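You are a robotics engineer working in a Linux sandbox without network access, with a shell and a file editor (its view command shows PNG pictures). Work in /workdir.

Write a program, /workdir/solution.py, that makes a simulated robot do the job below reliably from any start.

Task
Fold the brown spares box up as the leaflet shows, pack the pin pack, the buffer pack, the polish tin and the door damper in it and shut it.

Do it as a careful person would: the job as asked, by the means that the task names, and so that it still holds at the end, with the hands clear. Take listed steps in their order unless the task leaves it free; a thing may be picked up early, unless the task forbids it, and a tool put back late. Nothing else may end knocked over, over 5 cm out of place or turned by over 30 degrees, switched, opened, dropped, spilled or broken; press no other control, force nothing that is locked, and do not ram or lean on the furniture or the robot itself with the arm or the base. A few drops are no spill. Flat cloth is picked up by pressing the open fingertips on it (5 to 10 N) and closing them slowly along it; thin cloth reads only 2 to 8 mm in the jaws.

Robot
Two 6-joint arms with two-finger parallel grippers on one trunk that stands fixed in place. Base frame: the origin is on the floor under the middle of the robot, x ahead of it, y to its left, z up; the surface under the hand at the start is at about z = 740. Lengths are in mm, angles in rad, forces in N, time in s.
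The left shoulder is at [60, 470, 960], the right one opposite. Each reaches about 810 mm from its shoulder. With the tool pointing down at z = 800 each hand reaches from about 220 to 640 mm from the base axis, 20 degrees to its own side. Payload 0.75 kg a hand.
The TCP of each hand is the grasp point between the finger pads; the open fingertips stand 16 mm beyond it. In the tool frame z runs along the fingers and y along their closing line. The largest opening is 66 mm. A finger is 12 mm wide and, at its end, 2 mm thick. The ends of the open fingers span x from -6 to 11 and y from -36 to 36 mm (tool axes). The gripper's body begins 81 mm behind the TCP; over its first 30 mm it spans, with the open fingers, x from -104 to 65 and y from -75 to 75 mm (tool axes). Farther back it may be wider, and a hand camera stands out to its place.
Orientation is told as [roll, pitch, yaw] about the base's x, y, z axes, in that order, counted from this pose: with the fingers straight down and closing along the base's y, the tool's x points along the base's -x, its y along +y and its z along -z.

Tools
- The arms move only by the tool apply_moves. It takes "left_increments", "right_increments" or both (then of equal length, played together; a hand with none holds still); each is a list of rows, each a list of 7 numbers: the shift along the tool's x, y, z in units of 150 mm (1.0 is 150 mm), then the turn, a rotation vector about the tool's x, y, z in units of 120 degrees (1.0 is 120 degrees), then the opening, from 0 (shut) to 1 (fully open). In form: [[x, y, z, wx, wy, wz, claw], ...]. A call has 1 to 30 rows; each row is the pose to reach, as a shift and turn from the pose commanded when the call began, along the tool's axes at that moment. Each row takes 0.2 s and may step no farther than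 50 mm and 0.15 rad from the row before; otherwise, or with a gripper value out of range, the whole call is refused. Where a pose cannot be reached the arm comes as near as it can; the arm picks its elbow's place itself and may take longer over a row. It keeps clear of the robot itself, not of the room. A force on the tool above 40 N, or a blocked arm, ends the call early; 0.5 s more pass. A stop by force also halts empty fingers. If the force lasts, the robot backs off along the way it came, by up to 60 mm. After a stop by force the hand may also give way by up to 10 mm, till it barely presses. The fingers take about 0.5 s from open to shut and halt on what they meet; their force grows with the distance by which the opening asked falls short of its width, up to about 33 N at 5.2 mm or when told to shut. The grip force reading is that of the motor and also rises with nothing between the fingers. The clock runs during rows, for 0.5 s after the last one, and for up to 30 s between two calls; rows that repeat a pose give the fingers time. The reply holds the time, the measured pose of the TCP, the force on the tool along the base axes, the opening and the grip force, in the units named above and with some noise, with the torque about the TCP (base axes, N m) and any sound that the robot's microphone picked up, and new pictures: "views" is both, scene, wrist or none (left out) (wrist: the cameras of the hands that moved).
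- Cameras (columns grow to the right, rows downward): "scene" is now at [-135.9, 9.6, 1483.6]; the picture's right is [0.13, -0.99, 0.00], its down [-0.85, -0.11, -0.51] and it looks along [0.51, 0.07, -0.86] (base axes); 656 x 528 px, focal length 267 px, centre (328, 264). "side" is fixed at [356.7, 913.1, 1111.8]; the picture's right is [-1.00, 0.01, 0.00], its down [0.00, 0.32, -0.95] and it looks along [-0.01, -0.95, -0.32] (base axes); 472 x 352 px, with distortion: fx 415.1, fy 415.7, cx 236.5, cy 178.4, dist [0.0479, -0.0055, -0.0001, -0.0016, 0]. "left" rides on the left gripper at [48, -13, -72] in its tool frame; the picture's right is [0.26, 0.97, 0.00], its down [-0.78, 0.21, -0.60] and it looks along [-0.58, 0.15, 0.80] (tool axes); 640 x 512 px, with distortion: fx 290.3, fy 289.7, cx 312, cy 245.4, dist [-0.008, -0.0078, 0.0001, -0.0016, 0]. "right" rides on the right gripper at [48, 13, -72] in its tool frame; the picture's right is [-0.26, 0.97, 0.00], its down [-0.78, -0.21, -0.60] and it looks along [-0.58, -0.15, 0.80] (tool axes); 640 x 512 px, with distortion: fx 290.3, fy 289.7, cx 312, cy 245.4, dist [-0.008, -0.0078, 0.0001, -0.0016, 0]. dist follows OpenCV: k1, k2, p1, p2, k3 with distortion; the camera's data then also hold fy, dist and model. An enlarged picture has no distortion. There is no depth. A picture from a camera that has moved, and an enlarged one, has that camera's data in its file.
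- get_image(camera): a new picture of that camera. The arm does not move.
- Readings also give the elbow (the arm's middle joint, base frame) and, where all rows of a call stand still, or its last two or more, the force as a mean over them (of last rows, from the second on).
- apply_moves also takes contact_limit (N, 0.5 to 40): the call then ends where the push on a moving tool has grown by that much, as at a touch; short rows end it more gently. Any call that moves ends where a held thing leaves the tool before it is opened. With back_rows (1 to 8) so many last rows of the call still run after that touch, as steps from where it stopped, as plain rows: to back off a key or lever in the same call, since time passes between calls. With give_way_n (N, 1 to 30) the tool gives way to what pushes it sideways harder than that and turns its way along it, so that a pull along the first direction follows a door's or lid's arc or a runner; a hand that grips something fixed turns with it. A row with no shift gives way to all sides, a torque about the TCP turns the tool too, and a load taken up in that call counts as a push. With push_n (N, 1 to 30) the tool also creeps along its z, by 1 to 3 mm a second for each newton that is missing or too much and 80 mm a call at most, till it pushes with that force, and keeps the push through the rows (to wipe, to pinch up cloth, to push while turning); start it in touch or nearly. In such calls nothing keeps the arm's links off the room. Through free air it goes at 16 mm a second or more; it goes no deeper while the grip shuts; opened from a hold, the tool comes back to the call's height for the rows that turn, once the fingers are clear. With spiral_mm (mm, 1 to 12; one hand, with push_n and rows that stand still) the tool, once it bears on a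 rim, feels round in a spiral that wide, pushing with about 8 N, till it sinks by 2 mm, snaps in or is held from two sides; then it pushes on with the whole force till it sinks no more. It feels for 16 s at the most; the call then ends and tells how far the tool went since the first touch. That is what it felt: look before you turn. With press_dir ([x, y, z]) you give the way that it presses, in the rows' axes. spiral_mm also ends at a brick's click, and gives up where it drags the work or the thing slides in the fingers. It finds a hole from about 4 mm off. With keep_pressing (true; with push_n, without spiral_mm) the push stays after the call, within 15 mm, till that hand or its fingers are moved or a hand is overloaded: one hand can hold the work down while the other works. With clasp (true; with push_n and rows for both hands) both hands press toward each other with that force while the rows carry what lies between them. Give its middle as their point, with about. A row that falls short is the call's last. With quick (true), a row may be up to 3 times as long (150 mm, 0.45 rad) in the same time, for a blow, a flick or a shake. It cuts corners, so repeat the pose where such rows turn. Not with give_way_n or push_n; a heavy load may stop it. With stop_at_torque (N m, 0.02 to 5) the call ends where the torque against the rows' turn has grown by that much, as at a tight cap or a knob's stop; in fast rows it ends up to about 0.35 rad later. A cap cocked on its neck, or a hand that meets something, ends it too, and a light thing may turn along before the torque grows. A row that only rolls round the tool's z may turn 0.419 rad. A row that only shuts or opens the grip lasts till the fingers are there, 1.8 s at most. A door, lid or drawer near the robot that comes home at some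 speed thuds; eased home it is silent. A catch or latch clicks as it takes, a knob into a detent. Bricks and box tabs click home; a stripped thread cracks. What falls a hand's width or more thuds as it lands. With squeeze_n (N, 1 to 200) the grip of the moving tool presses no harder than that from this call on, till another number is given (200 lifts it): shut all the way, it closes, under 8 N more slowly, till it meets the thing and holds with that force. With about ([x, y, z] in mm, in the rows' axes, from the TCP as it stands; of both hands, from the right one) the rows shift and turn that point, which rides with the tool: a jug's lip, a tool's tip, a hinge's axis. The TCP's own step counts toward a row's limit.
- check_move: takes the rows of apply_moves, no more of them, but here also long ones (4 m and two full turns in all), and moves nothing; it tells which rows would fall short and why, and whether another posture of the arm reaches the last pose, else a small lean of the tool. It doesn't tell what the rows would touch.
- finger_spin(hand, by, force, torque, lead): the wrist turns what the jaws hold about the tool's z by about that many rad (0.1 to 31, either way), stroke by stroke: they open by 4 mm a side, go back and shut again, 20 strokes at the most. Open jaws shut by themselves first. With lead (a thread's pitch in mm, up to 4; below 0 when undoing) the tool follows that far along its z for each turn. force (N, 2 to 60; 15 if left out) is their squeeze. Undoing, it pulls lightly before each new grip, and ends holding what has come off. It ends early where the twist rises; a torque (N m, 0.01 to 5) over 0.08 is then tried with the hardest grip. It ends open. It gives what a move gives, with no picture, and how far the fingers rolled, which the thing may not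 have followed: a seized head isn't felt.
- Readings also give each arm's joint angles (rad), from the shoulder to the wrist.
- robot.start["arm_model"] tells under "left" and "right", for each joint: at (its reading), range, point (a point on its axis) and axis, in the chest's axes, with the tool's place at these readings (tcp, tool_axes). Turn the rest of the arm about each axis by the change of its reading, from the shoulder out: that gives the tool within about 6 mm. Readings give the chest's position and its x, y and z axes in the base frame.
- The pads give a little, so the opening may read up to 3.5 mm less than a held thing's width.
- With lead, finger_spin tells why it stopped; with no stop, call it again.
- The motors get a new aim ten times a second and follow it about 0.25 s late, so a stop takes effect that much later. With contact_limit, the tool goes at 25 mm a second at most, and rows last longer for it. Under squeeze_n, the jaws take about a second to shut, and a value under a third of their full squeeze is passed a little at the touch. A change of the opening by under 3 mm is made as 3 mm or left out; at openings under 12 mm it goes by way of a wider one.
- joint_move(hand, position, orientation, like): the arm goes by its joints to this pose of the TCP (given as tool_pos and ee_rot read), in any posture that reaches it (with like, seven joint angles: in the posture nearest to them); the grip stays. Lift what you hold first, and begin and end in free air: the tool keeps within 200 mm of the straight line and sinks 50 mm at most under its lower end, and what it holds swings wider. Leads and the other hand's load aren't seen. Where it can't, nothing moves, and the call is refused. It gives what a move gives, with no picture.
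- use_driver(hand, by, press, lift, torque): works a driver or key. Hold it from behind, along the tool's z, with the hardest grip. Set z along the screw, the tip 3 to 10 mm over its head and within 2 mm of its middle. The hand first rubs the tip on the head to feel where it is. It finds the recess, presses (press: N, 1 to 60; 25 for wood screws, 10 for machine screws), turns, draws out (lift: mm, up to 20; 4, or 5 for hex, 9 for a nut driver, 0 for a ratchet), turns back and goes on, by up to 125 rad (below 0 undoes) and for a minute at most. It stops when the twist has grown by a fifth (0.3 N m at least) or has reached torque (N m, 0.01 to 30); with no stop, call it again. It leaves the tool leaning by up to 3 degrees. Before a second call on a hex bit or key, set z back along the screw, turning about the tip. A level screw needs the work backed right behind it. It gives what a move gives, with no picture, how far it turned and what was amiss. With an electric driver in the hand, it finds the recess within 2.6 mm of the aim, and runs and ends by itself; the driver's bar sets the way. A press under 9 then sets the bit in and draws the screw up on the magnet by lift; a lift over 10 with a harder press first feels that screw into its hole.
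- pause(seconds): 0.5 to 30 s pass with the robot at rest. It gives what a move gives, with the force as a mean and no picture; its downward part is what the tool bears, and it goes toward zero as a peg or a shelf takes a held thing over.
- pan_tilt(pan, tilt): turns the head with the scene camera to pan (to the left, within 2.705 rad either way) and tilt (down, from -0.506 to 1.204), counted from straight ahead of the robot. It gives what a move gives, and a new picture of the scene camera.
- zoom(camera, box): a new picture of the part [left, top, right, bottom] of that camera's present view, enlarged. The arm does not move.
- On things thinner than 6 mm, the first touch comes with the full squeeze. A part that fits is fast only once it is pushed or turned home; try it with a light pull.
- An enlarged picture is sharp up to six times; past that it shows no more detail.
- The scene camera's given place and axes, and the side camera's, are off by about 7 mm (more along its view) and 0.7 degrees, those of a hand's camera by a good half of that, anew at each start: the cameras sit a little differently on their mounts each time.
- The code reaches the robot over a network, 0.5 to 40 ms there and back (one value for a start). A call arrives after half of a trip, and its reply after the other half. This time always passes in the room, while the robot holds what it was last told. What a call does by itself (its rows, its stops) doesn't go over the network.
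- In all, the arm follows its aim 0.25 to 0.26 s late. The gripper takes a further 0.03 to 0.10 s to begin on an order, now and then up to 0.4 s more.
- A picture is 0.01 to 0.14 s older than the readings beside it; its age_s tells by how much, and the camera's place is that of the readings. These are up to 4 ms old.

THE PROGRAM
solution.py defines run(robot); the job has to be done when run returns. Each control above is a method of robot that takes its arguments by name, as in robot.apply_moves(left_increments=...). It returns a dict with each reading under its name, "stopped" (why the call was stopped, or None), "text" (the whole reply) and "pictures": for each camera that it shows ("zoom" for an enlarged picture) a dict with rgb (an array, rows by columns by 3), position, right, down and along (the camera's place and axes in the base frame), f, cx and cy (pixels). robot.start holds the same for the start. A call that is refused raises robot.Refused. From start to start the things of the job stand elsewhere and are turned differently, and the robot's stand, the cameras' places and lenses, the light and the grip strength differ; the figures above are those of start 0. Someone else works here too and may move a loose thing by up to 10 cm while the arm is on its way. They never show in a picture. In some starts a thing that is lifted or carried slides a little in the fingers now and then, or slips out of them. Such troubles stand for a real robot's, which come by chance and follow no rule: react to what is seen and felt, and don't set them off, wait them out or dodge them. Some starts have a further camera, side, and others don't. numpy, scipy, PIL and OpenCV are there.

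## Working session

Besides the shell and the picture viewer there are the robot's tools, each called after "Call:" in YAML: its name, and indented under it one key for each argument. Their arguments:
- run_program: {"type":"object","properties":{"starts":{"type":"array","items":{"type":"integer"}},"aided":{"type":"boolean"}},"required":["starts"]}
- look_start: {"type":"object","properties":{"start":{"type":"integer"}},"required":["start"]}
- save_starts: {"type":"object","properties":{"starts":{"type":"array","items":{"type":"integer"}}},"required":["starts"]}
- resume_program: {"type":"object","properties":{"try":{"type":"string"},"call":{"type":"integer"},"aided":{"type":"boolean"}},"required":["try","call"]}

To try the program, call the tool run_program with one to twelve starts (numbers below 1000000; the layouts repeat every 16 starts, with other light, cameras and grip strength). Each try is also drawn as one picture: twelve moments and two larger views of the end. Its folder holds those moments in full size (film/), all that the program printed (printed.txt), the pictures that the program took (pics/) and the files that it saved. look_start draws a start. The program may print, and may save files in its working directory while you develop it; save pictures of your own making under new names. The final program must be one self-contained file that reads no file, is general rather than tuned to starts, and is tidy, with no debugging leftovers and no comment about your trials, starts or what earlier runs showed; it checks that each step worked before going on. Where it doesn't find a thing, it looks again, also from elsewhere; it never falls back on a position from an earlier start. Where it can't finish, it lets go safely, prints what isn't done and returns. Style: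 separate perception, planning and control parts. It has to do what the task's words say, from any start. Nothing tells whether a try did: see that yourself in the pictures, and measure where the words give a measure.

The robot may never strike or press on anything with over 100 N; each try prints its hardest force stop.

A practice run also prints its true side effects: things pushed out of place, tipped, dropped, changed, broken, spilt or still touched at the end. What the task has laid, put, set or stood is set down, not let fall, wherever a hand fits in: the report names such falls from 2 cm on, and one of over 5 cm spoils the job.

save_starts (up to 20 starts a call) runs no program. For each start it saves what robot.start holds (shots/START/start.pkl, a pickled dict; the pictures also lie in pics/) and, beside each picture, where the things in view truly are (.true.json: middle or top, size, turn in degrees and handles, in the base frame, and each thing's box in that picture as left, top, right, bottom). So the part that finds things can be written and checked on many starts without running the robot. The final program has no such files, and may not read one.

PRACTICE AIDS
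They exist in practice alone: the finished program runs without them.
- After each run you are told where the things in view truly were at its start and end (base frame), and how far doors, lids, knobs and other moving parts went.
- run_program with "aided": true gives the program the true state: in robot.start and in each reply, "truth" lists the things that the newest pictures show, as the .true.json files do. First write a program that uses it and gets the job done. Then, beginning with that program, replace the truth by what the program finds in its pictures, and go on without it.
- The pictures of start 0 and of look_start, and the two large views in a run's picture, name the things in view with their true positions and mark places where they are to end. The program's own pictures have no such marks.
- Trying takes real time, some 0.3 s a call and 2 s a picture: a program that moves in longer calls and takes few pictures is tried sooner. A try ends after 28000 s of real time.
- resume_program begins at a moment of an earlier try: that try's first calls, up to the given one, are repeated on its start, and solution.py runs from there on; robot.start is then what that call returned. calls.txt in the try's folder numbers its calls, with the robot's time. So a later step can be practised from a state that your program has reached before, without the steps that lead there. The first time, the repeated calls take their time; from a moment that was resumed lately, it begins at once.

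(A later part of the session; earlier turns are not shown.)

```bash
cd /workdir && sed -n 1,120p src/e_job.py; echo ......; sed -n 355,625p src/e_job.py
```

```text
# ---------------------------------------------------------------- the job

FULL_GRIP, LIGHT_GRIP = 200, 10
# The outer finger's way while it drags a panel up by its edge: d and z in panel lengths, and the share of its push.
LIFT = ((1, 0, 1), (0.95, 0.25, 0.9), (0.83, 0.5, 0.8), (0.62, 0.68, 0.6), (0.35, 0.8, 0.45))
# The inner finger's way while it sets the front wall upright, bends its top over and rolls the inner wall in:
# d, z, the lean, the opening and the push.
UPRIGHT = ((36, 80, 23, 50, (-3, 2)), (2, 94, 23, 60, (-4, 0)))
BEND = ((-16, 95, 23, 60, (-5, -2)), (-30, 87, 26, 58, (-4, -3)))
ROLL = ((-41, 73, 33, 54, (-2, -3)), (-45, 61, 22, 54, (-1, -6)), (-45, 50, 14, 52, (0, -8)),
        (-41, 38, 9, 48, (2, -8)), (-35, 27, 5, 42, (4, -6)), (-28, 17, 2, 36, (4, -4)), (-24, 6, 0, 32, (4, 0)))
# The outer finger's way while it keeps a wall upright that was partly rolled before.
REROLL = ((4, 40, 25, 44, (-2, -2)), (3, 34, 10, 40, (-1, -3)), (3, 26, 0, 39, (0, -3)), (3, 18, 0, 36, (0, -3)),
          (3, 12, 0, 30, (0, -3)), (3, 8, 0, 22, (0, -3)))
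# The squeeze, the outward pull and the lift with which the inner wall is pinched, as far as need be.
PINCH = ((15, 0, 0), (22, 0, 2), (FULL_GRIP, 0, 3), (FULL_GRIP, 8, 3), (FULL_GRIP, 14, 4))
# The lid's angle, and v and z of the finger that keeps the flap in, while the flap passes the front wall.
TUCK = ((66, -63, 86), (70, -63, 77), (74, -63, 69), (78, -65, 62), (81, -69, 60))
LID_HINGES = {"back wall": 92, "lid": 100}, {"flap": 100}


class Job:
    """The steps of the job, and what is known of the table."""

    def __init__(self, robot):
        self.robot = robot
        self.hands = Hands(robot)
        self.left, self.right = self.hands.both
        self.sight = Sight(self.hands)
        self.box = self.room = None
        self.things, self.fallen = {}, set()

    def steps(self):
        return [("find the blank and the things", self.survey),
                ("fold the sides up", self.fold_sides),
                ("fold the ears in", self.fold_ears),
                ("roll the front wall in", self.fold_front),
                ("fold the back wall up", self.fold_back),
                ("pack the things", self.pack),
                ("fold the flap and the wings in", self.fold_lid),
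                ("shut the lid", self.shut)]

    def persist(self, done, action, *changed, tries=3):
        """Repeats an action until a new look shows that it has worked."""
        reason = "it did not work"
        for _ in range(tries):
            if done():
                return
            try:
                action()
            except Trouble as trouble:
                reason = str(trouble)
            self.look(*changed)
        if not done():
            raise Trouble(reason)

    def angle(self, name):
        return self.box.angles[name]

    # Moving about

    def travel(self, aims):
        floor = headroom(self.box) if self.box else lambda p: 0
        self.hands.move({arm: arm.route(*aim[:3], floor) for arm, aim in aims.items()}, step=45, swing=0.14)

    def withdraw(self):
        """Takes both hands out of the camera's way; one after the other, if they hinder each other."""
        hands = self.hands
        for arms in (hands.both, [self.right], [self.left], hands.both, [self.left], [self.right], hands.both):
            try:
                self.park(arms)
            except Trouble:
                continue
            if len(arms) == 2:
                return hands.resync()
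        raise Trouble("the hands cannot be taken clear")

    def park(self, arms):
        hands = self.hands
        hands.relax(*arms)
        holding = {arm: [Aim(w=min(OPEN, arm.width + 14))] for arm in arms if arm.claw < arm.width - 1.5}
        if holding:
            hands.move(holding, rest=2)
        if len(arms) == 1:
            hands.move({arm: [Aim(arm.aim.p + vec(0, 15 * arm.side, 15))] for arm in arms})
        hands.rise(*arms)
        self.travel({arm: Aim(vec(330, 470 * arm.side, TABLE + 260), DOWN) for arm in arms})

    def look(self, *changed):
        """Withdraws the hands and finds the box again; what lies in it has moved along."""
        self.withdraw()
        before, box = self.box, self.sight.follow(self.box, *changed)
        self.things |= {name: thing._replace(p=box.at(*before.local(thing.p)), yaw=thing.yaw + box.yaw - before.yaw)
                        for name, thing in self.things.items() if within_walls(before, thing.p)}
        self.box = box

    def view_from(self, arm, p, R, w=OPEN):
        self.travel({arm: Aim(p, R, w)})
        self.hands.move({arm: [Aim()]}, rest=1)
        return self.sight.from_hand(arm)

    def press(self, arm, point, R, force):
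        """Holds the card down with the shut fingertips."""
        self.travel({arm: Aim(point + Z * 70, R, 0)})
        self.sight.confirm(self.box)
        self.hands.move({arm: [Aim(point + Z * 12)]})
        self.touch_down({arm: point}, force)

    def touch_down(self, points, force):
        self.hands.settle(*points, within=2)
        self.hands.move({arm: [Aim(p), Aim(F=-4 * Z)] for arm, p in points.items()}, step=4, rest=2)
        for arm in points:
            self.hands.bear(arm, force)

    # Looking round

    def survey(self):
        self.withdraw()
......
            self.touch_down({arm: start}, force)
        hands.move({arm: [Aim(vec(*end[:2], arm.aim.p[2]), F=force * (way / 2 - Z))]}, step=5, rest=1)
        return end

    # Folding

    def lean_on(self, holder, push):
        """The holding hand's push, with a level part that takes up that of the other hand."""
        return [Aim(F=Z * holder.aim.F[2] + push)]

    def catch_edge(self, arm, holder, cut, length, lean, push):
        """Sets the outer finger on the table and presses it against a panel's edge; tells where it finds them."""
        hands = self.hands
        hands.settle(arm)
        hands.move({arm: [cut.aim(length + 5, -1.5, lean), Aim(F=-3 * Z)]}, step=4, rest=2)
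        hands.bear(arm, 5, tries=2)
        z = cut.outer_finger(arm)[1]
        hands.move({arm: [cut.aim(length, z, lean, push=(0, -5)), cut.aim(length, z, lean, push=(-push, -4))],
                    holder: self.lean_on(holder, cut.n * push * 0.6)}, step=3, rest=2)
        return vec(cut.outer_finger(arm)[0] - length, z)

    def ease_off(self, arm, holder):
        self.hands.move({arm: [Aim(F=ZERO)], holder: self.lean_on(holder, ZERO)})
        arm.rebase()

    def raise_panel(self, arm, holder, cut, angle, length, lean, pushes):
        """Drags a panel up by its edge; a flat one is first bent a little, so that the finger gets under it."""
        hands = self.hands
        self.travel({arm: cut.aim(length + 5, 110, lean)})
        # From the head, a panel that is raised by a little can look like one that is raised by much.
        if angle > 60 and shows_card(self.sight.from_hand(arm), cut.line(0.75 * length)):
            angle = 0
        if angle > 16:
            hands.move({arm: [cut.aim(*(polar(length, 18) + (10, -13)), lean)]})
            hands.settle(arm, within=2)
            hands.move({arm: [cut.aim(*(polar(length, a) - (3, 13)), lean, push=(-4, 1))
                              for a in (18, 31, 44, 57, 70)]}, step=4)
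            return
        hands.move({arm: [cut.aim(length + 5, 12, lean)]})
        found = self.catch_edge(arm, holder, cut, length, lean, pushes[0])
        hands.move({arm: [cut.aim(*(found + polar(length, a)), lean, push=(-pushes[0], up))
                          for a, up in ((0, 1), (8, 2), (16, 1), (24, 0), (31, -1))]}, step=3)
        self.ease_off(arm, holder)
        hands.move({arm: [Aim(arm.aim.p + Z * 8), cut.aim(length + 9, length * 0.65, lean),
                          cut.aim(length + 5, 12, lean)]}, step=10)
        found = self.catch_edge(arm, holder, cut, length, lean, pushes[1])
        hands.move({arm: [cut.aim(*(found + vec(d, z) * length), lean, push=(-pushes[1] * share, 0))
                          for d, z, share in LIFT]}, step=3 + length / 80)

    def crease(self, name, cut, length, top, seconds, leans=(6, 6)):
        """Folds a panel past upright with the right hand, so that it stays about upright when it springs back."""
        hands, arm, holder = self.hands, self.right, self.left
        radius, force = length - 8, 7.8

        def arc(angle, w, push=0.0):
            return cut.aim(*polar(radius, angle), np.interp(angle, (80, 125), leans), w, polar(push, angle + 90))

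        cut.slanted(arm, length - 25, leans[0])
        self.raise_panel(arm, holder, cut.cornerwise(), self.angle(name), length, leans[0], (16, 16))
        hands.move({arm: [arc(90, OPEN, force), arc(min(top, 112), 50, force)],
                    holder: self.lean_on(holder, cut.n * force * 0.6)}, step=5)
        last = 0
        for _ in range(8):
            now = bearing(cut.outer_finger(arm)) % 360 + 1
            if now > top - 3 or norm(arm.force) > 27:
                break
            force, last = min(force + min(4, (top - now) / 4) * (now < last + 8), 22), now
            hands.move({arm: [arc(min(top, now + 17), 32, force)],
                        holder: self.lean_on(holder, cut.n * min(12, 0.7 * polar(force, now)[1]))}, step=5, rest=2)
        if seconds:
            hands.wait(seconds)
        hands.move({arm: [arc(angle, 32) for angle in (150, 125, 100, 80, 60) if angle < top],
                    holder: self.lean_on(holder, ZERO)}, step=6)
        hands.rise(arm)

    def fold_sides(self):
        """The sides must stand upright by themselves, or their ears stand too high for the front wall."""
        for side in ("far", "near"):
            self.persist(lambda: self.angle(side + " side") > 85.5, lambda: self.fold_side(side),
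                         {side + " side": 120}, {side + " front ear": 20}, {side + " back ear": 20}, tries=5)

    def fold_side(self, side):
        box, s = self.bring(side + " side"), SIGN[side]
        point = box.at(-38 * s, -18, CARD / 2)
        toward = -Y if side == "near" else level(point - self.left.shoulder)
        self.press(self.left, point, stance(self.left, [point, point + Z * 70], toward, 38), 18)
        top = (149 if side == "near" else 145) + 6 * (self.angle(side + " side") > 70)
        self.crease(side + " side", Section(box.at(96.5 * s, 0), box.U * s, X), 51, top, 6)

    def fold_ears(self):
        for side, (end, least) in product(("near", "far"), (("back", 82), ("front", 58))):
            name = f"{side} {end} ear"
            self.persist(lambda: self.angle(name) > least, lambda: self.fold_ear(side, end), {name: 125})

    def ear_aims(self, arm, side):
        """Aims at this hand's end of a side wall: d of the inner finger from the wall, e along the wall."""
        box = self.box
        corner = box.at(96.5 * SIGN[side], -78.2 * arm.side)
        inward, along = -box.U * SIGN[side], box.V * arm.side

        def axes(tilt):
            return frame(along * tan(tilt) - Z, -inward * np.sign(inward @ X) * arm.side)

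        tilt = least_tilt(arm, [corner + inward * 15 + along * e + Z * z for e, z in ((40, 30), (30, 100))], axes, 22)
        return tilt, lambda d, e, w, z=30: Aim(corner + inward * (d - w / 2) + along * e + Z * z, axes(tilt), w)

    def fold_ear(self, side, end):
        """One hand grips the side wall; the other sweeps the ear round and pinches it towards the wall."""
        hands = self.hands
        self.bring(side + " ears")
        arm, holder = hands.both if end == "front" else hands.both[::-1]
        (_, at), (tilt, grip) = self.ear_aims(arm, side), self.ear_aims(holder, side)
        e = 22 + 24 * tan(tilt + 20) if end == "front" else 30
        angle = self.angle(f"{side} {end} ear")
        outside = polar(59, min(angle, 0))[1] - 20
        self.travel({arm: at(outside, -34, 4, 100), holder: grip(17, e, 44, 100)})
        self.sight.confirm(self.box)
        hands.move({holder: [grip(17, e, 44, 27)]})
        hands.settle(holder)
        if hands.grip(holder, FULL_GRIP, grip(0, e, 0, 27)) < 0.8:
            raise Trouble("the fingers missed the side wall")
        hands.move({arm: [at(outside, -34, 4)]})
        hands.settle(arm, within=2)
        hands.move({arm: [at(-20, -34, 4), at(10, -36, 30), at(27, -22, 50), at(33, 0, 54), at(31, 28, 44)]}, step=6)
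        d = (26 if end == "front" else 18) - 6 * (angle > 35)
        hands.move({arm: [at(d + 3, 30, d + 6), at(d, 30, d + 2)]}, step=3, rest=3)
        hands.wait(4)
        hands.move({arm: [at(28, 28, 36), at(30, 27, 42, 100)]}, step=10)
        hands.move({holder: [grip(12, e, 24, 27), grip(12, e - 6, 24, 100)]})

    def fold_front(self):
        hinges = {"front wall": 95, "wall top": 100}, {"wall top": 100, "inner wall": 110}
        self.persist(lambda: self.angle("front wall") > 24, self.raise_front_wall, *hinges, tries=4)
        self.hands.clicks = 0
        self.persist(lambda: self.box.locked, self.lock_front_wall, *hinges, tries=5)

    def lock_front_wall(self):
        """The click of the tabs tells that they hold; once it has been heard, the wall is only pressed home."""
        if not self.hands.clicks:
            self.roll_front_wall()
        self.seat_tabs()

    def hold_base(self):
        """Presses the base down with the right hand; tells the section across the front wall's hinge."""
        box = self.bring("walls")
        point = box.at(0, 52, CARD / 2)
        self.press(self.right, point, stance(self.right, [point], -box.V, 42), 18)
        return Section(box.at(0, -81.5), -box.V, Y)

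    def raise_front_wall(self):
        hands, arm, holder, cut = self.hands, self.left, self.right, self.hold_base()
        self.raise_panel(arm, holder, cut, self.angle("front wall"), 107, 12, (14, 10))
        hands.move({arm: [cut.aim(8, 91, 12, push=(-4, 0))]}, step=5, rest=5)
        hands.move({arm: [cut.aim(100, 85, 12)], holder: self.lean_on(holder, ZERO)})

    def roll_front_wall(self):
        hands, arm, cut = self.hands, self.left, self.hold_base()
        rolled = self.angle("wall top") + self.angle("inner wall")
        if rolled > 50 and self.angle("front wall") + rolled > 130:
            self.straddle_front_wall(cut)
            way = [cut.aim(*aim) for aim in REROLL]
        else:
            self.bend_wall_top(cut)
            way = [cut.aim(*aim, finger=-1) for aim in ROLL]
        try:
            self.roll_inner_wall(way)
            self.pinch_inner_wall(cut)
            self.ease_tabs_in()
        finally:
            hands.relax(arm)
            hands.move({arm: [Aim(w=OPEN)]}, rest=2)
            hands.move({arm: [Aim(arm.aim.p + Z * 10)]}, squeeze_n=FULL_GRIP)
        hands.rise(arm)

    def bend_wall_top(self, cut):
        """Pushes the inner wall's edge until the front wall meets the ears and its top bends over them."""
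        hands, arm = self.hands, self.left
        d, z = cut.place(self.box.on("inner wall", 0, -188.5))
        self.travel({arm: cut.aim(d + 22, 125, 23, 30, finger=-1)})
        hands.move({arm: [cut.aim(d + 22, z - 24, 23, 30, finger=-1)]})
        hands.settle(arm, within=2)
        hands.move({arm: [cut.aim(d - 10, z - 12, 23, 40, (-2, 2), -1),
                          *(cut.aim(*aim, finger=-1) for aim in UPRIGHT)]}, step=6)
        hands.move({arm: [cut.aim(*aim, finger=-1) for aim in BEND]}, step=4)

    def straddle_front_wall(self, cut):
        """Sets a partly rolled wall upright with the outer finger; one that still stands may spring back any time."""
        hands, arm = self.hands, self.left
        first = min(self.angle("front wall"), 50) - 15
        self.travel({arm: cut.aim(polar(46, first)[0] + 8, 110, 45, 54)})
        hands.move({arm: [cut.aim(*polar(46, first) + (8, 0), 45, 54)]})
        hands.settle(arm, within=2)
        hands.move({arm: [cut.aim(*polar(43, angle) + 1, 45, 50, (-3, 1)) for angle in np.linspace(first, 85, 4)]},
                   step=4)

    def roll_inner_wall(self, way):
        """Rolls the inner wall over the ears; that it comes off a finger on the way does no harm."""
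        for aim in way:
            with suppress(Slip):
                self.hands.move({self.left: [aim]}, step=4, rest=1)
            if norm(self.left.force) > 32:
                raise Trouble("the inner wall sticks")

    def pinch_inner_wall(self, cut):
        """Pinches the inner wall to the front wall, lifting it a little, so that its tabs slide over the base."""
        hands, arm = self.hands, self.left
        for _ in range(3):
            z = cut.place(arm.pose()[0])[1]
            for squeeze, pull, lift in PINCH:
                hands.move({arm: [cut.aim(-4, z + lift, 0, 0, (pull, 0))]}, rest=6, squeeze_n=squeeze)
                if arm.width < 14:
                    return
            hands.relax(arm)
            hands.move({arm: [Aim(w=34)]}, rest=2)
            arm.rebase()
            hands.move({arm: [cut.aim(-25, 4, 0, 34, (2, 0), -1)]}, step=4, rest=1)
        raise Trouble("the inner wall does not close")

    def ease_tabs_in(self):
        """Bears down on the pinched wall and lets the grip off by degrees, so that the tabs find their slots."""
        hands, arm = self.hands, self.left
        for squeeze in (18, 10, 7, 5, 3):
            if not hands.clicks:
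                hands.move({arm: [Aim()]}, rest=6, squeeze_n=squeeze)
                hands.bear(arm, 14)

    def seat_tabs(self):
        """Presses on the front wall until its tabs are home in their slots."""
        hands, arm, box = self.hands, self.left, self.box
        point = box.at(0, -77, 54)
        self.travel({arm: Aim(point + Z * 45, stance(arm, [point, point + Z * 45], box.V, 5), 0)})
        hands.move({arm: [Aim(point + Z * 10)]})
        self.touch_down({arm: point}, 16)
        if not hands.clicks:
            hands.bear(arm, 24)
        if hands.clicks:
            self.box = box.folded(LOCKED)

    def fold_back(self):
        self.persist(lambda: self.angle("back wall") > 14, self.raise_back_wall, {"back wall": 90, "lid": 60})

    def raise_back_wall(self):
        hands, arm, holder, length = self.hands, self.right, self.left, 246.4
        box = self.bring("walls")
        point = box.at(30, -5, CARD / 2)
        self.press(holder, point, stance(holder, [point, point + Z * 70], box.V, 20, cross(box.V, Z)), 20)
        cut = Section(box.at(-30, 81.6), box.V, Y)
        self.travel({arm: cut.aim(length + 5, 110, 12)})
        hands.move({arm: [cut.aim(length + 5, 12, 12)]})
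        found = self.catch_edge(arm, holder, cut, length, 12, 13) + (51, 0)
        hands.move({arm: [cut.aim(*(found + polar(length - 51, a)), 12, push=polar(2, a + 90) - polar(13, a))
                          for a in (0, 5, 10, 16, 22, 27, 31)]}, step=6)
        self.ease_off(arm, holder)
        hands.move({arm: [cut.aim(length + 15, 90, 12), cut.aim(length + 15, 8, 40)]})
        self.swing_up(cut, length, 198, 103, rest=2)

    def swing_up(self, cut, length, radius, top, rest):
        """Gets the outer finger under the lid's raised edge, swings the lid up and lets it back."""
        hands, arm = self.hands, self.right
        hands.settle(arm, within=2)
        hands.move({arm: [cut.aim(length - 10, 4, 40),
                          *(cut.aim(*(polar(length, a) - polar(length - radius + more, 47)), 40)
                            for a, more in ((11, 7), (20, 5), (33, 3), (47, 0)))]}, step=10)
        hands.move({arm: [cut.aim(*polar(radius, a), lean) for a, lean in ((58, 35), (70, 30), (85, 22), (top, 21))]},
                   step=12, rest=rest)
        hands.move({arm: [cut.aim(*polar(radius + more, a), lean) for more, a, lean in
                          ((13, 80, 22), (11, 65, 30), (8, 50, 35), (18, 38, 40), (290 - radius, 35, 40))]})

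    # Packing

    def pack(self):
```

```bash
cd /workdir && cut -c1-220 runs/131_start293/log.txt
```

```text
STEP 0 find the blank and the things call 0 t 0
   edge 238.0 depth [858, 694, 674, 658] (417,-166,198)
STEP 1 fold the sides up call 64 t 114
   mark 65 far
   #66 carry l buffer pack (429,111)->(430,216) tilt 0 roll 0
   #87 drag (417,-166,198)->(350,-65)
   #104 drag (357,-75,184)->(350,-65)
      crease far side 120@7 137@7 144@7
   #153 see (357,-71,180) fs 94 ffe -36 fbe -36
   mark 154 near
   #155 drag (357,-71,180)->(404,-65)
      crease near side 118@7 139@7 149@7
   #207 see (402,-68,180) ns 93 nfe -38 nbe -38 fs 94 ffe -36 fbe -36
STEP 2 fold the ears in call 208 t 351
   mark 209 near back
   #230 see (409,-69,180) ns 93 nfe -38 nbe 93 fs 94 ffe -36 fbe -36
   mark 231 near front
   #251 see (412,-73,180) ns 93 nfe 82 nbe 93 fs 94 ffe -36 fbe -36
   mark 252 far back
   #273 see (414,-74,180) ns 93 nfe 82 nbe 93 fs 94 ffe -36 fbe 92
   mark 274 far front
   #294 see (416,-74,181) ns 93 nfe 82 nbe 93 fs 94 ffe 83 fbe 92
   truth 
STEP 3 roll the front wall in call 295 t 501
  >299 press:1470 _creas l(78 -548 263) F(0 0 -1) r*(2 53 11) F(2 0 1) w42 c0
  >300 press:1471 settle l(78 -548 263) F(-1 0 -1) r*(-2 51 13) F(3 2 1) w42 c0
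  >301 press:1471 settle l(78 -548 263) F(0 0 -1) r*(-1 50 15) F(-3 -1 -3) w42 c0
  >302 press:1471 settle l(78 -548 263) F(-1 0 0) r*(1 51 12) F(0 0 2) w42 c0
  >303 press:1471 settle l(78 -548 263) F(-1 0 -1) r*(1 52 11) F(0 0 -3) w42 c0
  >304 press:1471 _creas l(78 -548 263) F(-1 0 0) r*(-1 50 7) F(6 7 16) w42 c0
  >305 press:1471 bear l(78 -548 263) F(-1 0 -1) r*(-2 49 7) F(4 2 21) w42 c0
  >306 press:1471 bear l(79 -548 264) F(-1 0 0) r*(-2 49 7) F(1 2 18) w42 c0
  >308 raise_pane:1755 _creas l*(0 -160 19) F(-2 2 1) r(-2 50 7) F(1 1 18) w66 c0
  >309 catch_edge:1730 settle l*(0 -160 18) F(0 0 0) r(-2 50 7) F(0 1 19) w66 c0
  >310 catch_edge:1730 settle l*(0 -161 21) F(-4 4 -2) r(-2 50 7) F(0 1 19) w66 c0
  >311 catch_edge:1730 settle l*(1 -160 17) F(0 0 1) r(-2 50 7) F(0 2 19) w66 c0
  >312 catch_edge:1730 settle l*(0 -161 18) F(-2 2 -2) r(-2 50 7) F(0 2 18) w66 c0
  >313 catch_edge:1731 _creas l*(2 -162 6) F(4 -5 19) r(-2 50 7) F(-1 0 15) w66 c0
  >314 catch_edge:1732 bear l*(2 -162 6) F(2 -4 7) r(-2 50 7) F(1 1 19) w66 c0
  >315 catch_edge:1734 _creas l*(2 -156 6) F(4 -18 13) r*(-1 50 6) F(1 9 17) w66 c0
  >316 raise_pane:1757 _creas l*(12 -122 69) F(1 0 -2) r(-1 50 6) F(0 7 16) w66 c0
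  >317 ease_off:1739 _creas l*(0 -137 68) F(-2 2 -2) r*(-1 50 6) F(0 0 17) w66 c0
  >318 raise_pane:1760 _creas l*(3 -160 15) F(1 -1 1) r(-1 50 6) F(0 1 18) w66 c0
  >319 catch_edge:1730 settle l*(0 -161 15) F(0 0 -2) r(-1 50 6) F(0 1 17) w66 c0
  >320 catch_edge:1730 settle l*(-1 -159 20) F(-3 2 -2) r(-1 50 6) F(0 1 17) w66 c0
  >321 catch_edge:1730 settle l*(0 -161 15) F(0 1 1) r(-1 50 6) F(0 1 17) w66 c0
  >322 catch_edge:1730 settle l*(1 -163 17) F(0 0 -1) r(-1 50 6) F(0 1 18) w66 c0
  >323 catch_edge:1731 _creas l*(0 -162 6) F(5 -7 13) r(-1 50 6) F(0 0 15) w66 c0
  >324 catch_edge:1732 bear l*(0 -161 6) F(5 -4 7) r(-1 50 6) F(0 1 17) w66 c0
  >325 catch_edge:1732 bear l*(0 -162 6) F(3 -2 6) r(-1 50 6) F(0 1 17) w66 c0
  >326 catch_edge:1734 _creas l*(1 -155 6) F(2 -11 7) r*(-1 50 6) F(0 5 17) w66 c0
  >328 raise_pane:1763 _creas l*(3 -84 94) F(5 -9 0) r(0 49 6) F(0 4 16) w66 c0
  >329 raise_fron:1869 _creas l*(2 -53 99) F(5 -8 1) r(0 49 6) F(-2 4 14) w66 c0
  >330 raise_fron:1870 _creas l*(0 -148 94) F(-5 4 -1) r*(-1 49 6) F(-3 -1 16) w66 c0
   #334 see (419,-72,181) FW 35 top 16 ns 93 nfe 82 nbe 93 fs 94 ffe 83 fbe 92
   mark 335
  >339 press:1470 _creas l(82 -547 264) F(-1 0 0) r*(0 53 10) F(3 1 1) w66 c0
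  >340 press:1471 settle l(82 -547 264) F(0 1 0) r*(-1 51 13) F(0 0 -1) w66 c0
  >341 press:1471 _creas l(82 -547 264) F(-2 0 0) r*(0 48 7) F(7 5 17) w66 c0
  >342 press:1471 bear l(82 -547 264) F(0 0 0) r*(0 49 7) F(5 4 19) w66 c0
  >343 press:1471 bear l(82 -547 264) F(-2 0 -1) r*(0 49 7) F(1 3 20) w66 c0
  >345 bend_wall_:1896 _creas l*(1 -194 42) F(0 0 1) r(-1 49 6) F(2 2 20) w30 c0
  >346 bend_wall_:1898 _creas l*(2 -107 82) F(4 -5 0) r(-1 49 6) F(1 2 20) w60 c0
  >347 bend_wall_:1900 _creas l*(1 -77 69) F(2 -7 2) r(-1 49 6) F(1 3 20) w60 c0
  >348 roll_inner:1916 _creas l*(2 -62 52) F(0 -1 4) r(-1 49 6) F(1 2 19) w53 c0
  >349 roll_inner:1916 _creas l*(1 -62 40) F(3 -3 3) r(-1 49 6) F(2 2 20) w54 c0
  >350 roll_inner:1916 _creas l*(1 -65 30) F(3 -6 6) r(-1 49 6) F(1 3 19) w53 c0
  >351 roll_inner:1916 _creas l*(2 -68 19) F(-3 4 5) r(-1 49 6) F(2 1 20) w47 c0
  >352 roll_inner:1916 _creas l*(2 -72 13) F(0 1 3) r(-1 49 6) F(1 2 19) w42 c0
  >353 roll_inner:1916 _creas l*(1 -74 7) F(2 0 3) r(-1 49 6) F(0 1 18) w36 c0
  >354 roll_inner:1916 _creas l*(0 -72 6) F(6 -4 4) r(-1 49 6) F(0 2 18) w33 c0
  >355 pinch_inne:1926 _creas l*(1 -72 7) F(-7 13 0) r(0 48 6) F(0 0 18) w24 c0
  >356 pinch_inne:1926 _creas l*(1 -73 7) F(2 0 5) r(0 48 6) F(0 0 17) w22 c0
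  >357 pinch_inne:1926 _creas l*(0 -79 9) F(-1 4 -3) r(-1 49 6) F(0 1 19) w8 c0
  >358 ease_tabs_:1940 _creas l*(-1 -79 9) F(4 -5 -3) r(-1 49 6) F(1 1 19) w8 c0
  >359 ease_tabs_:1941 bear l*(-1 -79 7) F(-3 3 7) r(-1 48 7) F(0 0 18) w8 c0
  >360 ease_tabs_:1941 bear l*(-1 -79 7) F(-5 5 13) r(-1 49 6) F(0 0 17) w8 c0
  >361 ease_tabs_:1941 bear l*(-1 -79 7) F(6 -7 8) r(-1 49 6) F(0 1 18) w8 c0
  >362 ease_tabs_:1941 bear l*(-1 -79 7) F(-7 9 15) r(-1 49 6) F(0 1 18) w8 c0
   #363 heard: click, click
  >363 ease_tabs_:1940 _creas l*(0 -78 8) F(0 1 12) r(-1 49 6) F(0 1 18) w9 c2
  >364 roll_front:1886 _creas l*(0 -79 8) F(4 -6 -3) r(-1 48 7) F(1 3 21) w9 c2
  >365 roll_front:1887 _creas l*(0 -80 8) F(4 -6 0) r(-1 48 7) F(0 2 18) w66 c2
  >366 roll_front:1888 _creas l*(0 -79 18) F(-4 5 -2) r(-1 48 7) F(0 2 19) w66 c2
  >369 seat_tabs:1948 _creas l*(-1 -77 58) F(-1 2 2) r(-1 48 7) F(0 1 18) w0 c2
  >370 seat_tabs:1949 settle l*(1 -77 59) F(-5 6 -1) r(-1 48 7) F(0 0 19) w0 c2
  >371 seat_tabs:1949 settle l*(0 -76 65) F(0 -1 -2) r(-1 48 7) F(0 1 19) w0 c2
  >372 seat_tabs:1949 _creas l*(1 -76 54) F(0 0 13) r(-1 49 6) F(-1 0 17) w0 c2
  >373 seat_tabs:1949 bear l*(1 -76 54) F(0 0 12) r(-2 48 7) F(0 1 17) w0 c2
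  >374 seat_tabs:1949 bear l*(1 -76 53) F(-2 4 19) r(-2 48 7) F(0 0 18) w0 c2
  >375 seat_tabs:1949 bear l*(1 -76 53) F(6 -7 13) r(-2 48 7) F(0 1 18) w0 c2
  >376 seat_tabs:1949 bear l*(1 -75 53) F(0 0 18) r(-2 48 7) F(0 0 18) w0 c2
   #380 see (422,-69,180) nbe 93 fbe 92
   truth 
END call 381 t 649 
```

```bash
cd /workdir && ls runs/130_start293 runs/130_start293/pics | head -80; sed -n 1,5p runs/130_start293/calls.txt; wc -l runs/130_start293/calls.txt; cat runs/130_start293/printed.txt
```

```text
runs/130_start293:
calls.txt
film
film.png
pics
printed.txt
solution.py

runs/130_start293/pics:
000_left.json
000_left.png
000_right.json
000_right.png
000_scene.json
000_scene.png
000_side.json
000_side.png
004_scene.json
004_scene.png
005_zoom.json
005_zoom.png
006_zoom.json
006_zoom.png
011_left.json
011_left.png
015_left.json
015_left.png
019_left.json
019_left.png
023_left.json
023_left.png
026_left.json
026_left.png
030_left.json
030_left.png
034_left.json
034_left.png
037_left.json
037_left.png
043_right.json
043_right.png
046_right.json
046_right.png
050_right.json
050_right.png
053_right.json
053_right.png
057_right.json
057_right.png
061_right.json
061_right.png
065_right.json
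065_right.png
070_right.json
070_right.png
074_zoom.json
074_zoom.png
075_zoom.json
075_zoom.png
077_zoom.json
077_zoom.png
078_zoom.json
078_zoom.png
079_zoom.json
079_zoom.png
083_left.json
083_left.png
107_zoom.json
107_zoom.png
108_zoom.json
108_zoom.png
111_zoom.json
111_zoom.png
126_zoom.json
126_zoom.png
127_zoom.json
127_zoom.png
128_zoom.json
128_zoom.png
129_zoom.json
1 2.4 s apply_moves
2 3.1 s joint_move
3 3.9 s joint_move
4 5.1 s pan_tilt
5 5.1 s zoom
565 runs/130_start293/calls.txt
Stopped: stopped in row 6 (right hand): the force on the tool passed its limit at 40 N (the readings are from after the stop); the commanded pose is now the measured one. Not done: roll the front wall in, fold the back wall up, pack the things, fold the flap and the wings in, shut the lid.
```

```bash
cd /workdir && cat src/c_control.py
```

```text
# ---------------------------------------------------------------- control

OPEN = 66.0
TIP = vec(2, 0, 16)
DOWN = np.diag([-1.0, 1.0, -1.0])
JOINTS = [0, 1, 3, 4, 5, 6]
STIFFNESS = vec(160, 185, 310, 70, 150, 15)
REACH = 582.0

# The point between the fingertips, the tool's axes, the opening and the push; None leaves one as it is.
Aim = namedtuple("Aim", "p R w F", defaults=(None,) * 4)


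class Chain:
    """Kinematics of one arm, up to the point between the fingertips."""

    def __init__(self, model, chest):
        self.home = np.array(model["at"])[JOINTS]
        self.limits = np.array(model["range"])[JOINTS].T
        self.points = np.array(model["point"])[JOINTS] + chest
        self.axes = np.array([unit(axis) for axis in np.array(model["axis"])[JOINTS]])
        self.tool = squared_up(np.array(model["tool_axes"]).T)
        self.tip = np.array(model["tcp"]) + chest + self.tool @ TIP

    def links(self, q):
        R, t = np.eye(3), ZERO
        points, axes = [], []
        for point, axis, angle in zip(self.points, self.axes, q - self.home):
            points.append(R @ point + t)
            axes.append(R @ axis)
            Q = spin(axis, angle)
            R, t = R @ Q, t + R @ (point - Q @ point)
        return R @ self.tip + t, R @ self.tool, np.array(points), np.array(axes)

    def pose(self, q):
        return self.links(q)[:2]

    def jacobian(self, q):
        p, R, points, axes = self.links(q)
        return p, R, np.vstack([np.cross(axes, p - points).T, axes.T])

    def solve(self, p, R, seed):
        q, weight = np.array(seed, float), vec(1, 1, 1, 200, 200, 200)
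        for _ in range(60):
            at, Q, J = self.jacobian(q)
            error = np.r_[p - at, to_vector(R @ Q.T)] * weight
            if np.abs(error).max() < 0.02:
                break
            J = J * weight[:, None]
            step = np.linalg.solve(J.T @ J + 4 * np.eye(6), J.T @ error)
            q += step * min(1, 0.4 / np.abs(step).max())
        return q, np.abs(error).max()

    def slack(self, q):
        """By how much the command must lead each joint to move it down and up its scale."""
        p, R, P, axes = self.links(q)
        masses = [((P[1] + P[2]) / 2, 0.8), ((P[2] + P[3]) / 2, 0.4), ((P[3] + P[4]) / 2, 0.25),
                  (P[5], 0.1), (p + R @ vec(-17, 0, -126), 0.6)]
        load = [sum(axes[j] @ cross(c - P[j], -Z) * m * 0.00981 for c, m in masses[j - 1:]) for j in (1, 2)]
        return vec(-3, -9 - 5.7 * load[0], -3 - 3.3 * load[1], -2, -6, -5) / 1000, vec(3, -3, 0, 4, 5, 4) / 1000


class Arm:
    """One arm: its readings, the errors of its joints and camera, and what it was last told."""

    def __init__(self, start, name):
        self.name, self.side = name, 1 if name == "left" else -1
        chest = vec(*start["chest position"])
        self.shoulder = chest + vec(60, 470 * self.side, 0)
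        self.chain = Chain(start["arm_model"][name], chest)
        self.errors = np.zeros(12)
        self.read(start)
        self.sent, self.claw = self.q, min(OPEN, self.width)
        self.rebase()

    @property
    def offset(self):
        return self.errors[:6]

    def read(self, reply):
        self.q = np.array(reply[self.name + "_joint angles"])[JOINTS]
        self.force = np.array(reply[self.name + "_wrist_force"])
        self.width = reply[self.name + "_width"]

    def pose(self):
        return self.chain.pose(self.q + self.offset)

    def camera(self, picture, q, errors):
        """The true place of the hand's camera, given the one that the readings tell."""
        (p0, R0), (p1, R1) = self.chain.pose(q), self.chain.pose(q + errors[:6])
        return p1 + R1 @ (R0.T @ (picture.p - p0) + errors[6:9]), R1 @ R0.T @ picture.R @ to_matrix(errors[9:])

    def rebase(self):
        self.aim = Aim(*self.pose(), self.claw, ZERO)

    def to_wrist(self, p, R):
        return p - R @ (TIP + 200 * Z) - self.shoulder

    def reaches(self, p, R, reach=REACH):
        """Whether a pose lies within that reach of the wrist, and the shoulder has play left to bear down."""
        wrist = self.to_wrist(p, R)
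        stretch = norm(wrist)
        return 240 < stretch < reach and np.degrees(np.arcsin(wrist[2] / stretch) + np.arccos(stretch / 606)) > 13.5

    def within_reach(self, p, R, reach=596):
        """The point itself, or else the nearest at its height that the arm reaches."""
        wrist = self.to_wrist(p, R)
        return p - level(wrist) * max(0, norm(wrist[:2]) - np.sqrt(max(reach ** 2 - wrist[2] ** 2, 0)))

    def joints(self, p, R, seed):
        q, miss = self.chain.solve(p, R, seed + self.offset)
        if miss > 1 or q[2] < 0:
            raise Trouble(f"a pose is out of the {self.name} arm's reach")
        return q - self.offset

    def posture(self, p, R):
        """The joint angles for a pose, with the elbow up and the forearm not turned over."""
        options = []
        for roll in (0, 2, -2):
            q, miss = self.chain.solve(p, R, vec(0.7, 0.33, 1.72, 0, 0.89, roll))
            q[5] = (q[5] + np.pi) % (2 * np.pi) - np.pi
            options.append((miss + abs(q[3]) + 10 * (q[2] < 0), q - self.offset))
        return min(options, key=lambda option: option[0])[1]

    def strain(self, q, F):
        """How far the commands must lie beyond the joints to push with the force F."""
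        return self.chain.jacobian(q + self.offset)[2][:3].T @ F / 1000 / STIFFNESS

    def plan(self, aims, step, swing):
        """Joint commands and openings that lead through the aims in spite of friction."""
        last, rows = self.aim, []
        q = self.joints(last.p, last.R, self.q)
        reached = q if last.F.any() else self.q
        base = self.sent - self.strain(q, last.F)
        for aim in aims:
            aim = Aim(*[old if new is None else new for old, new in zip(last, aim)])
            w = to_vector(last.R.T @ aim.R)
            n = int(np.ceil(max(norm(aim.p - last.p) / step, norm(w) / swing, norm(aim.F - last.F) / 5, 0.01)))
            for f in np.arange(1, n + 1) / n:
                q = self.joints(last.p + f * (aim.p - last.p), last.R @ to_matrix(f * w), q)
                change = q - reached
                moves = np.abs(change) > vec(1, 1, 1.5, 3, 3, 4) / 1000
                low, high = self.chain.slack(q)
                new = np.where(moves, q + np.where(change > 0, high, low), base)
                strain = self.strain(q, last.F + f * (aim.F - last.F))
                if moves[1] and abs(new[1] - base[1] - change[1]) > 0.015:
                    # The shoulder turns back: its slack is taken up in a row of its own.
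                    base[1] = new[1] - change[1]
                    rows.append((base + strain, rows[-1][1] if rows else last.w))
                base, reached = new, np.where(moves, q, reached)
                rows.append((base + strain, last.w + f * (aim.w - last.w)))
            last = aim
        self.aim = last
        return rows

    def route(self, p, R, w=None, floor=lambda p: 0):
        """Aims along a line that keeps above the floor, with the wrist turning the way its joints allow."""
        first, last = self.joints(self.aim.p, self.aim.R, self.q), self.posture(p, R)
        n = int(max(np.abs(last - first).max() / 0.13, norm(p - self.aim.p) / 38)) + 1
        aims = []
        for f in np.arange(1, n) / n:
            at, Q = self.aim.p + f * (p - self.aim.p), self.chain.pose(first + f * (last - first) + self.offset)[1]
            at[2] = max(at[2], floor(at))
            aims.append(Aim(self.within_reach(at, Q), Q))
        return aims + [Aim(p, R, w)]


class Hands:
    """Moves both arms, keeping count of the poses that they were told."""

    def __init__(self, robot):
        self.robot = robot
        self.left, self.right = self.both = [Arm(robot.start, name) for name in ("left", "right")]
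        self.adrift = True
        self.clicks = 0

    def take(self, reply):
        for arm in self.both:
            if arm.name + "_joint angles" in reply:
                arm.read(reply)
        self.clicks += sum(line.count("click") for line in reply["text"].splitlines() if "heard" in line)
        return reply

    def wait(self, seconds):
        self.take(self.robot.pause(seconds=seconds))

    def resync(self):
        """After a stop, tells each arm its aim outright, so that the count of what it was told is true again."""
        for arm in self.both if self.adrift else ():
            q = arm.posture(arm.aim.p, arm.aim.R)
            p, R = arm.chain.pose(q)
            self.take(self.robot.joint_move(hand=arm.name, position=(p - R @ TIP).tolist(),
                                            orientation=Rotation.from_matrix(R @ DOWN).as_euler("xyz").tolist(),
                                            like=np.insert(q, 2, 0).tolist()))
            arm.sent = q
        self.adrift = False

    @staticmethod
    def divided(arm, script):
        """The commands within the joints' limits, in steps that the robot accepts."""
        rows, q0, w0 = [], arm.sent, arm.claw
        for q, w in script:
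            q = np.clip(q, arm.chain.limits[0] + 0.03, arm.chain.limits[1] - 0.03)
            (p0, R0), (p1, R1) = arm.chain.pose(q0), arm.chain.pose(q)
            n = int(np.ceil(max(norm(p1 - p0) / 43, norm(to_vector(R0.T @ R1)) / 0.14, 0.01)))
            rows += [(q0 + (q - q0) * i / n, w0 + (w - w0) * i / n) for i in range(1, n + 1)]
            q0, w0 = q, w
        return rows

    @staticmethod
    def increments(arm, rows):
        p0, R0 = arm.chain.pose(arm.sent)
        poses = [(*arm.chain.pose(q), w) for q, w in rows]
        return [np.r_[R0.T @ (p - R @ TIP - p0 + R0 @ TIP) / 150, to_vector(R0.T @ R) / np.radians(120),
                      np.clip(w / OPEN, 0, 1)].tolist() for p, R, w in poses]

    def play(self, scripts, rest=0, **options):
        """Sends joint commands as rows, followed by so many rows at rest."""
        scripts = {arm: self.divided(arm, script) for arm, script in scripts.items()}
        count = max(map(len, scripts.values())) + rest
        for first in range(0, count, 30):
            parts = {arm: [rows[min(i, len(rows) - 1)] for i in range(first, min(first + 30, count))]
                     for arm, rows in scripts.items()}
            call = {arm.name + "_increments": self.increments(arm, rows) for arm, rows in parts.items()}
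            reply = self.take(self.robot.apply_moves(**call, **options))
            for arm, rows in parts.items():
                arm.sent, arm.claw = rows[-1]
            astray = [arm for arm in self.both if reply["stopped"] or f"{arm.name} hand out of reach" in reply["text"]]
            if astray:
                self.adrift = True
                for arm in astray:
                    arm.sent = arm.q
                    arm.rebase()
                reason = reply["stopped"] or "a hand fell short of its aim"
                raise (Slip if "left the tool" in reason else Trouble)(reason)

    def move(self, paths, step=20, swing=0.1, **options):
        self.play({arm: arm.plan(aims, step, swing) for arm, aims in paths.items()}, **options)

    def settle(self, *arms, within=1.0):
        """Takes out what error friction has left."""
        for _ in range(4):
            scripts = {}
            for arm in arms:
                if norm(arm.pose()[0] - arm.aim.p) > within:
                    error = arm.joints(arm.aim.p, arm.aim.R, arm.q) - arm.q
                    low, high = arm.chain.slack(arm.q)
                    lead = np.where(error > 0, np.maximum(high, arm.sent - arm.q), np.minimum(low, arm.sent - arm.q))
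                    moves = np.abs(error) > vec(1, 1, 1.5, 3, 3, 6) / 1000
                    scripts[arm] = [(np.where(moves, arm.q + lead + error, arm.sent), arm.claw)]
            if scripts:
                self.play(scripts)

    def grip(self, arm, squeeze, aim=Aim(w=0)):
        """Shuts the fingers; tells their opening once they have come to rest."""
        self.move({arm: [aim]}, rest=3, squeeze_n=squeeze)
        for _ in range(6):
            before = arm.width
            self.wait(0.5)
            if before - arm.width < 0.6:
                break
        return arm.width

    def bear(self, arm, force, tries=4):
        """Makes a fingertip that rests on something press straight down with this force."""
        for _ in range(tries):
            error = arm.force - force * Z
            if abs(error[2]) < 3 and norm(error[:2]) < 6:
                break
            error *= (0.6, 0.6, 0.9)
            self.play({arm: [(arm.sent + arm.strain(arm.q, error * min(1, 12 / norm(error))), arm.claw)]}, rest=2)
        arm.aim = arm.aim._replace(p=arm.pose()[0], F=-force * Z)

    def relax(self, *arms):
        pushing = [arm for arm in arms if arm.aim.F.any()]
        if pushing:
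            self.move({arm: [Aim(F=ZERO)] for arm in pushing})
        for arm in arms:
            arm.rebase()

    def rise(self, *arms, height=TABLE + 115):
        self.relax(*arms)
        paths = {arm: [Aim(arm.within_reach(vec(*arm.aim.p[:2], height), arm.aim.R))]
                 for arm in arms if arm.aim.p[2] < height - 10}
        if paths:
            self.move(paths)
```

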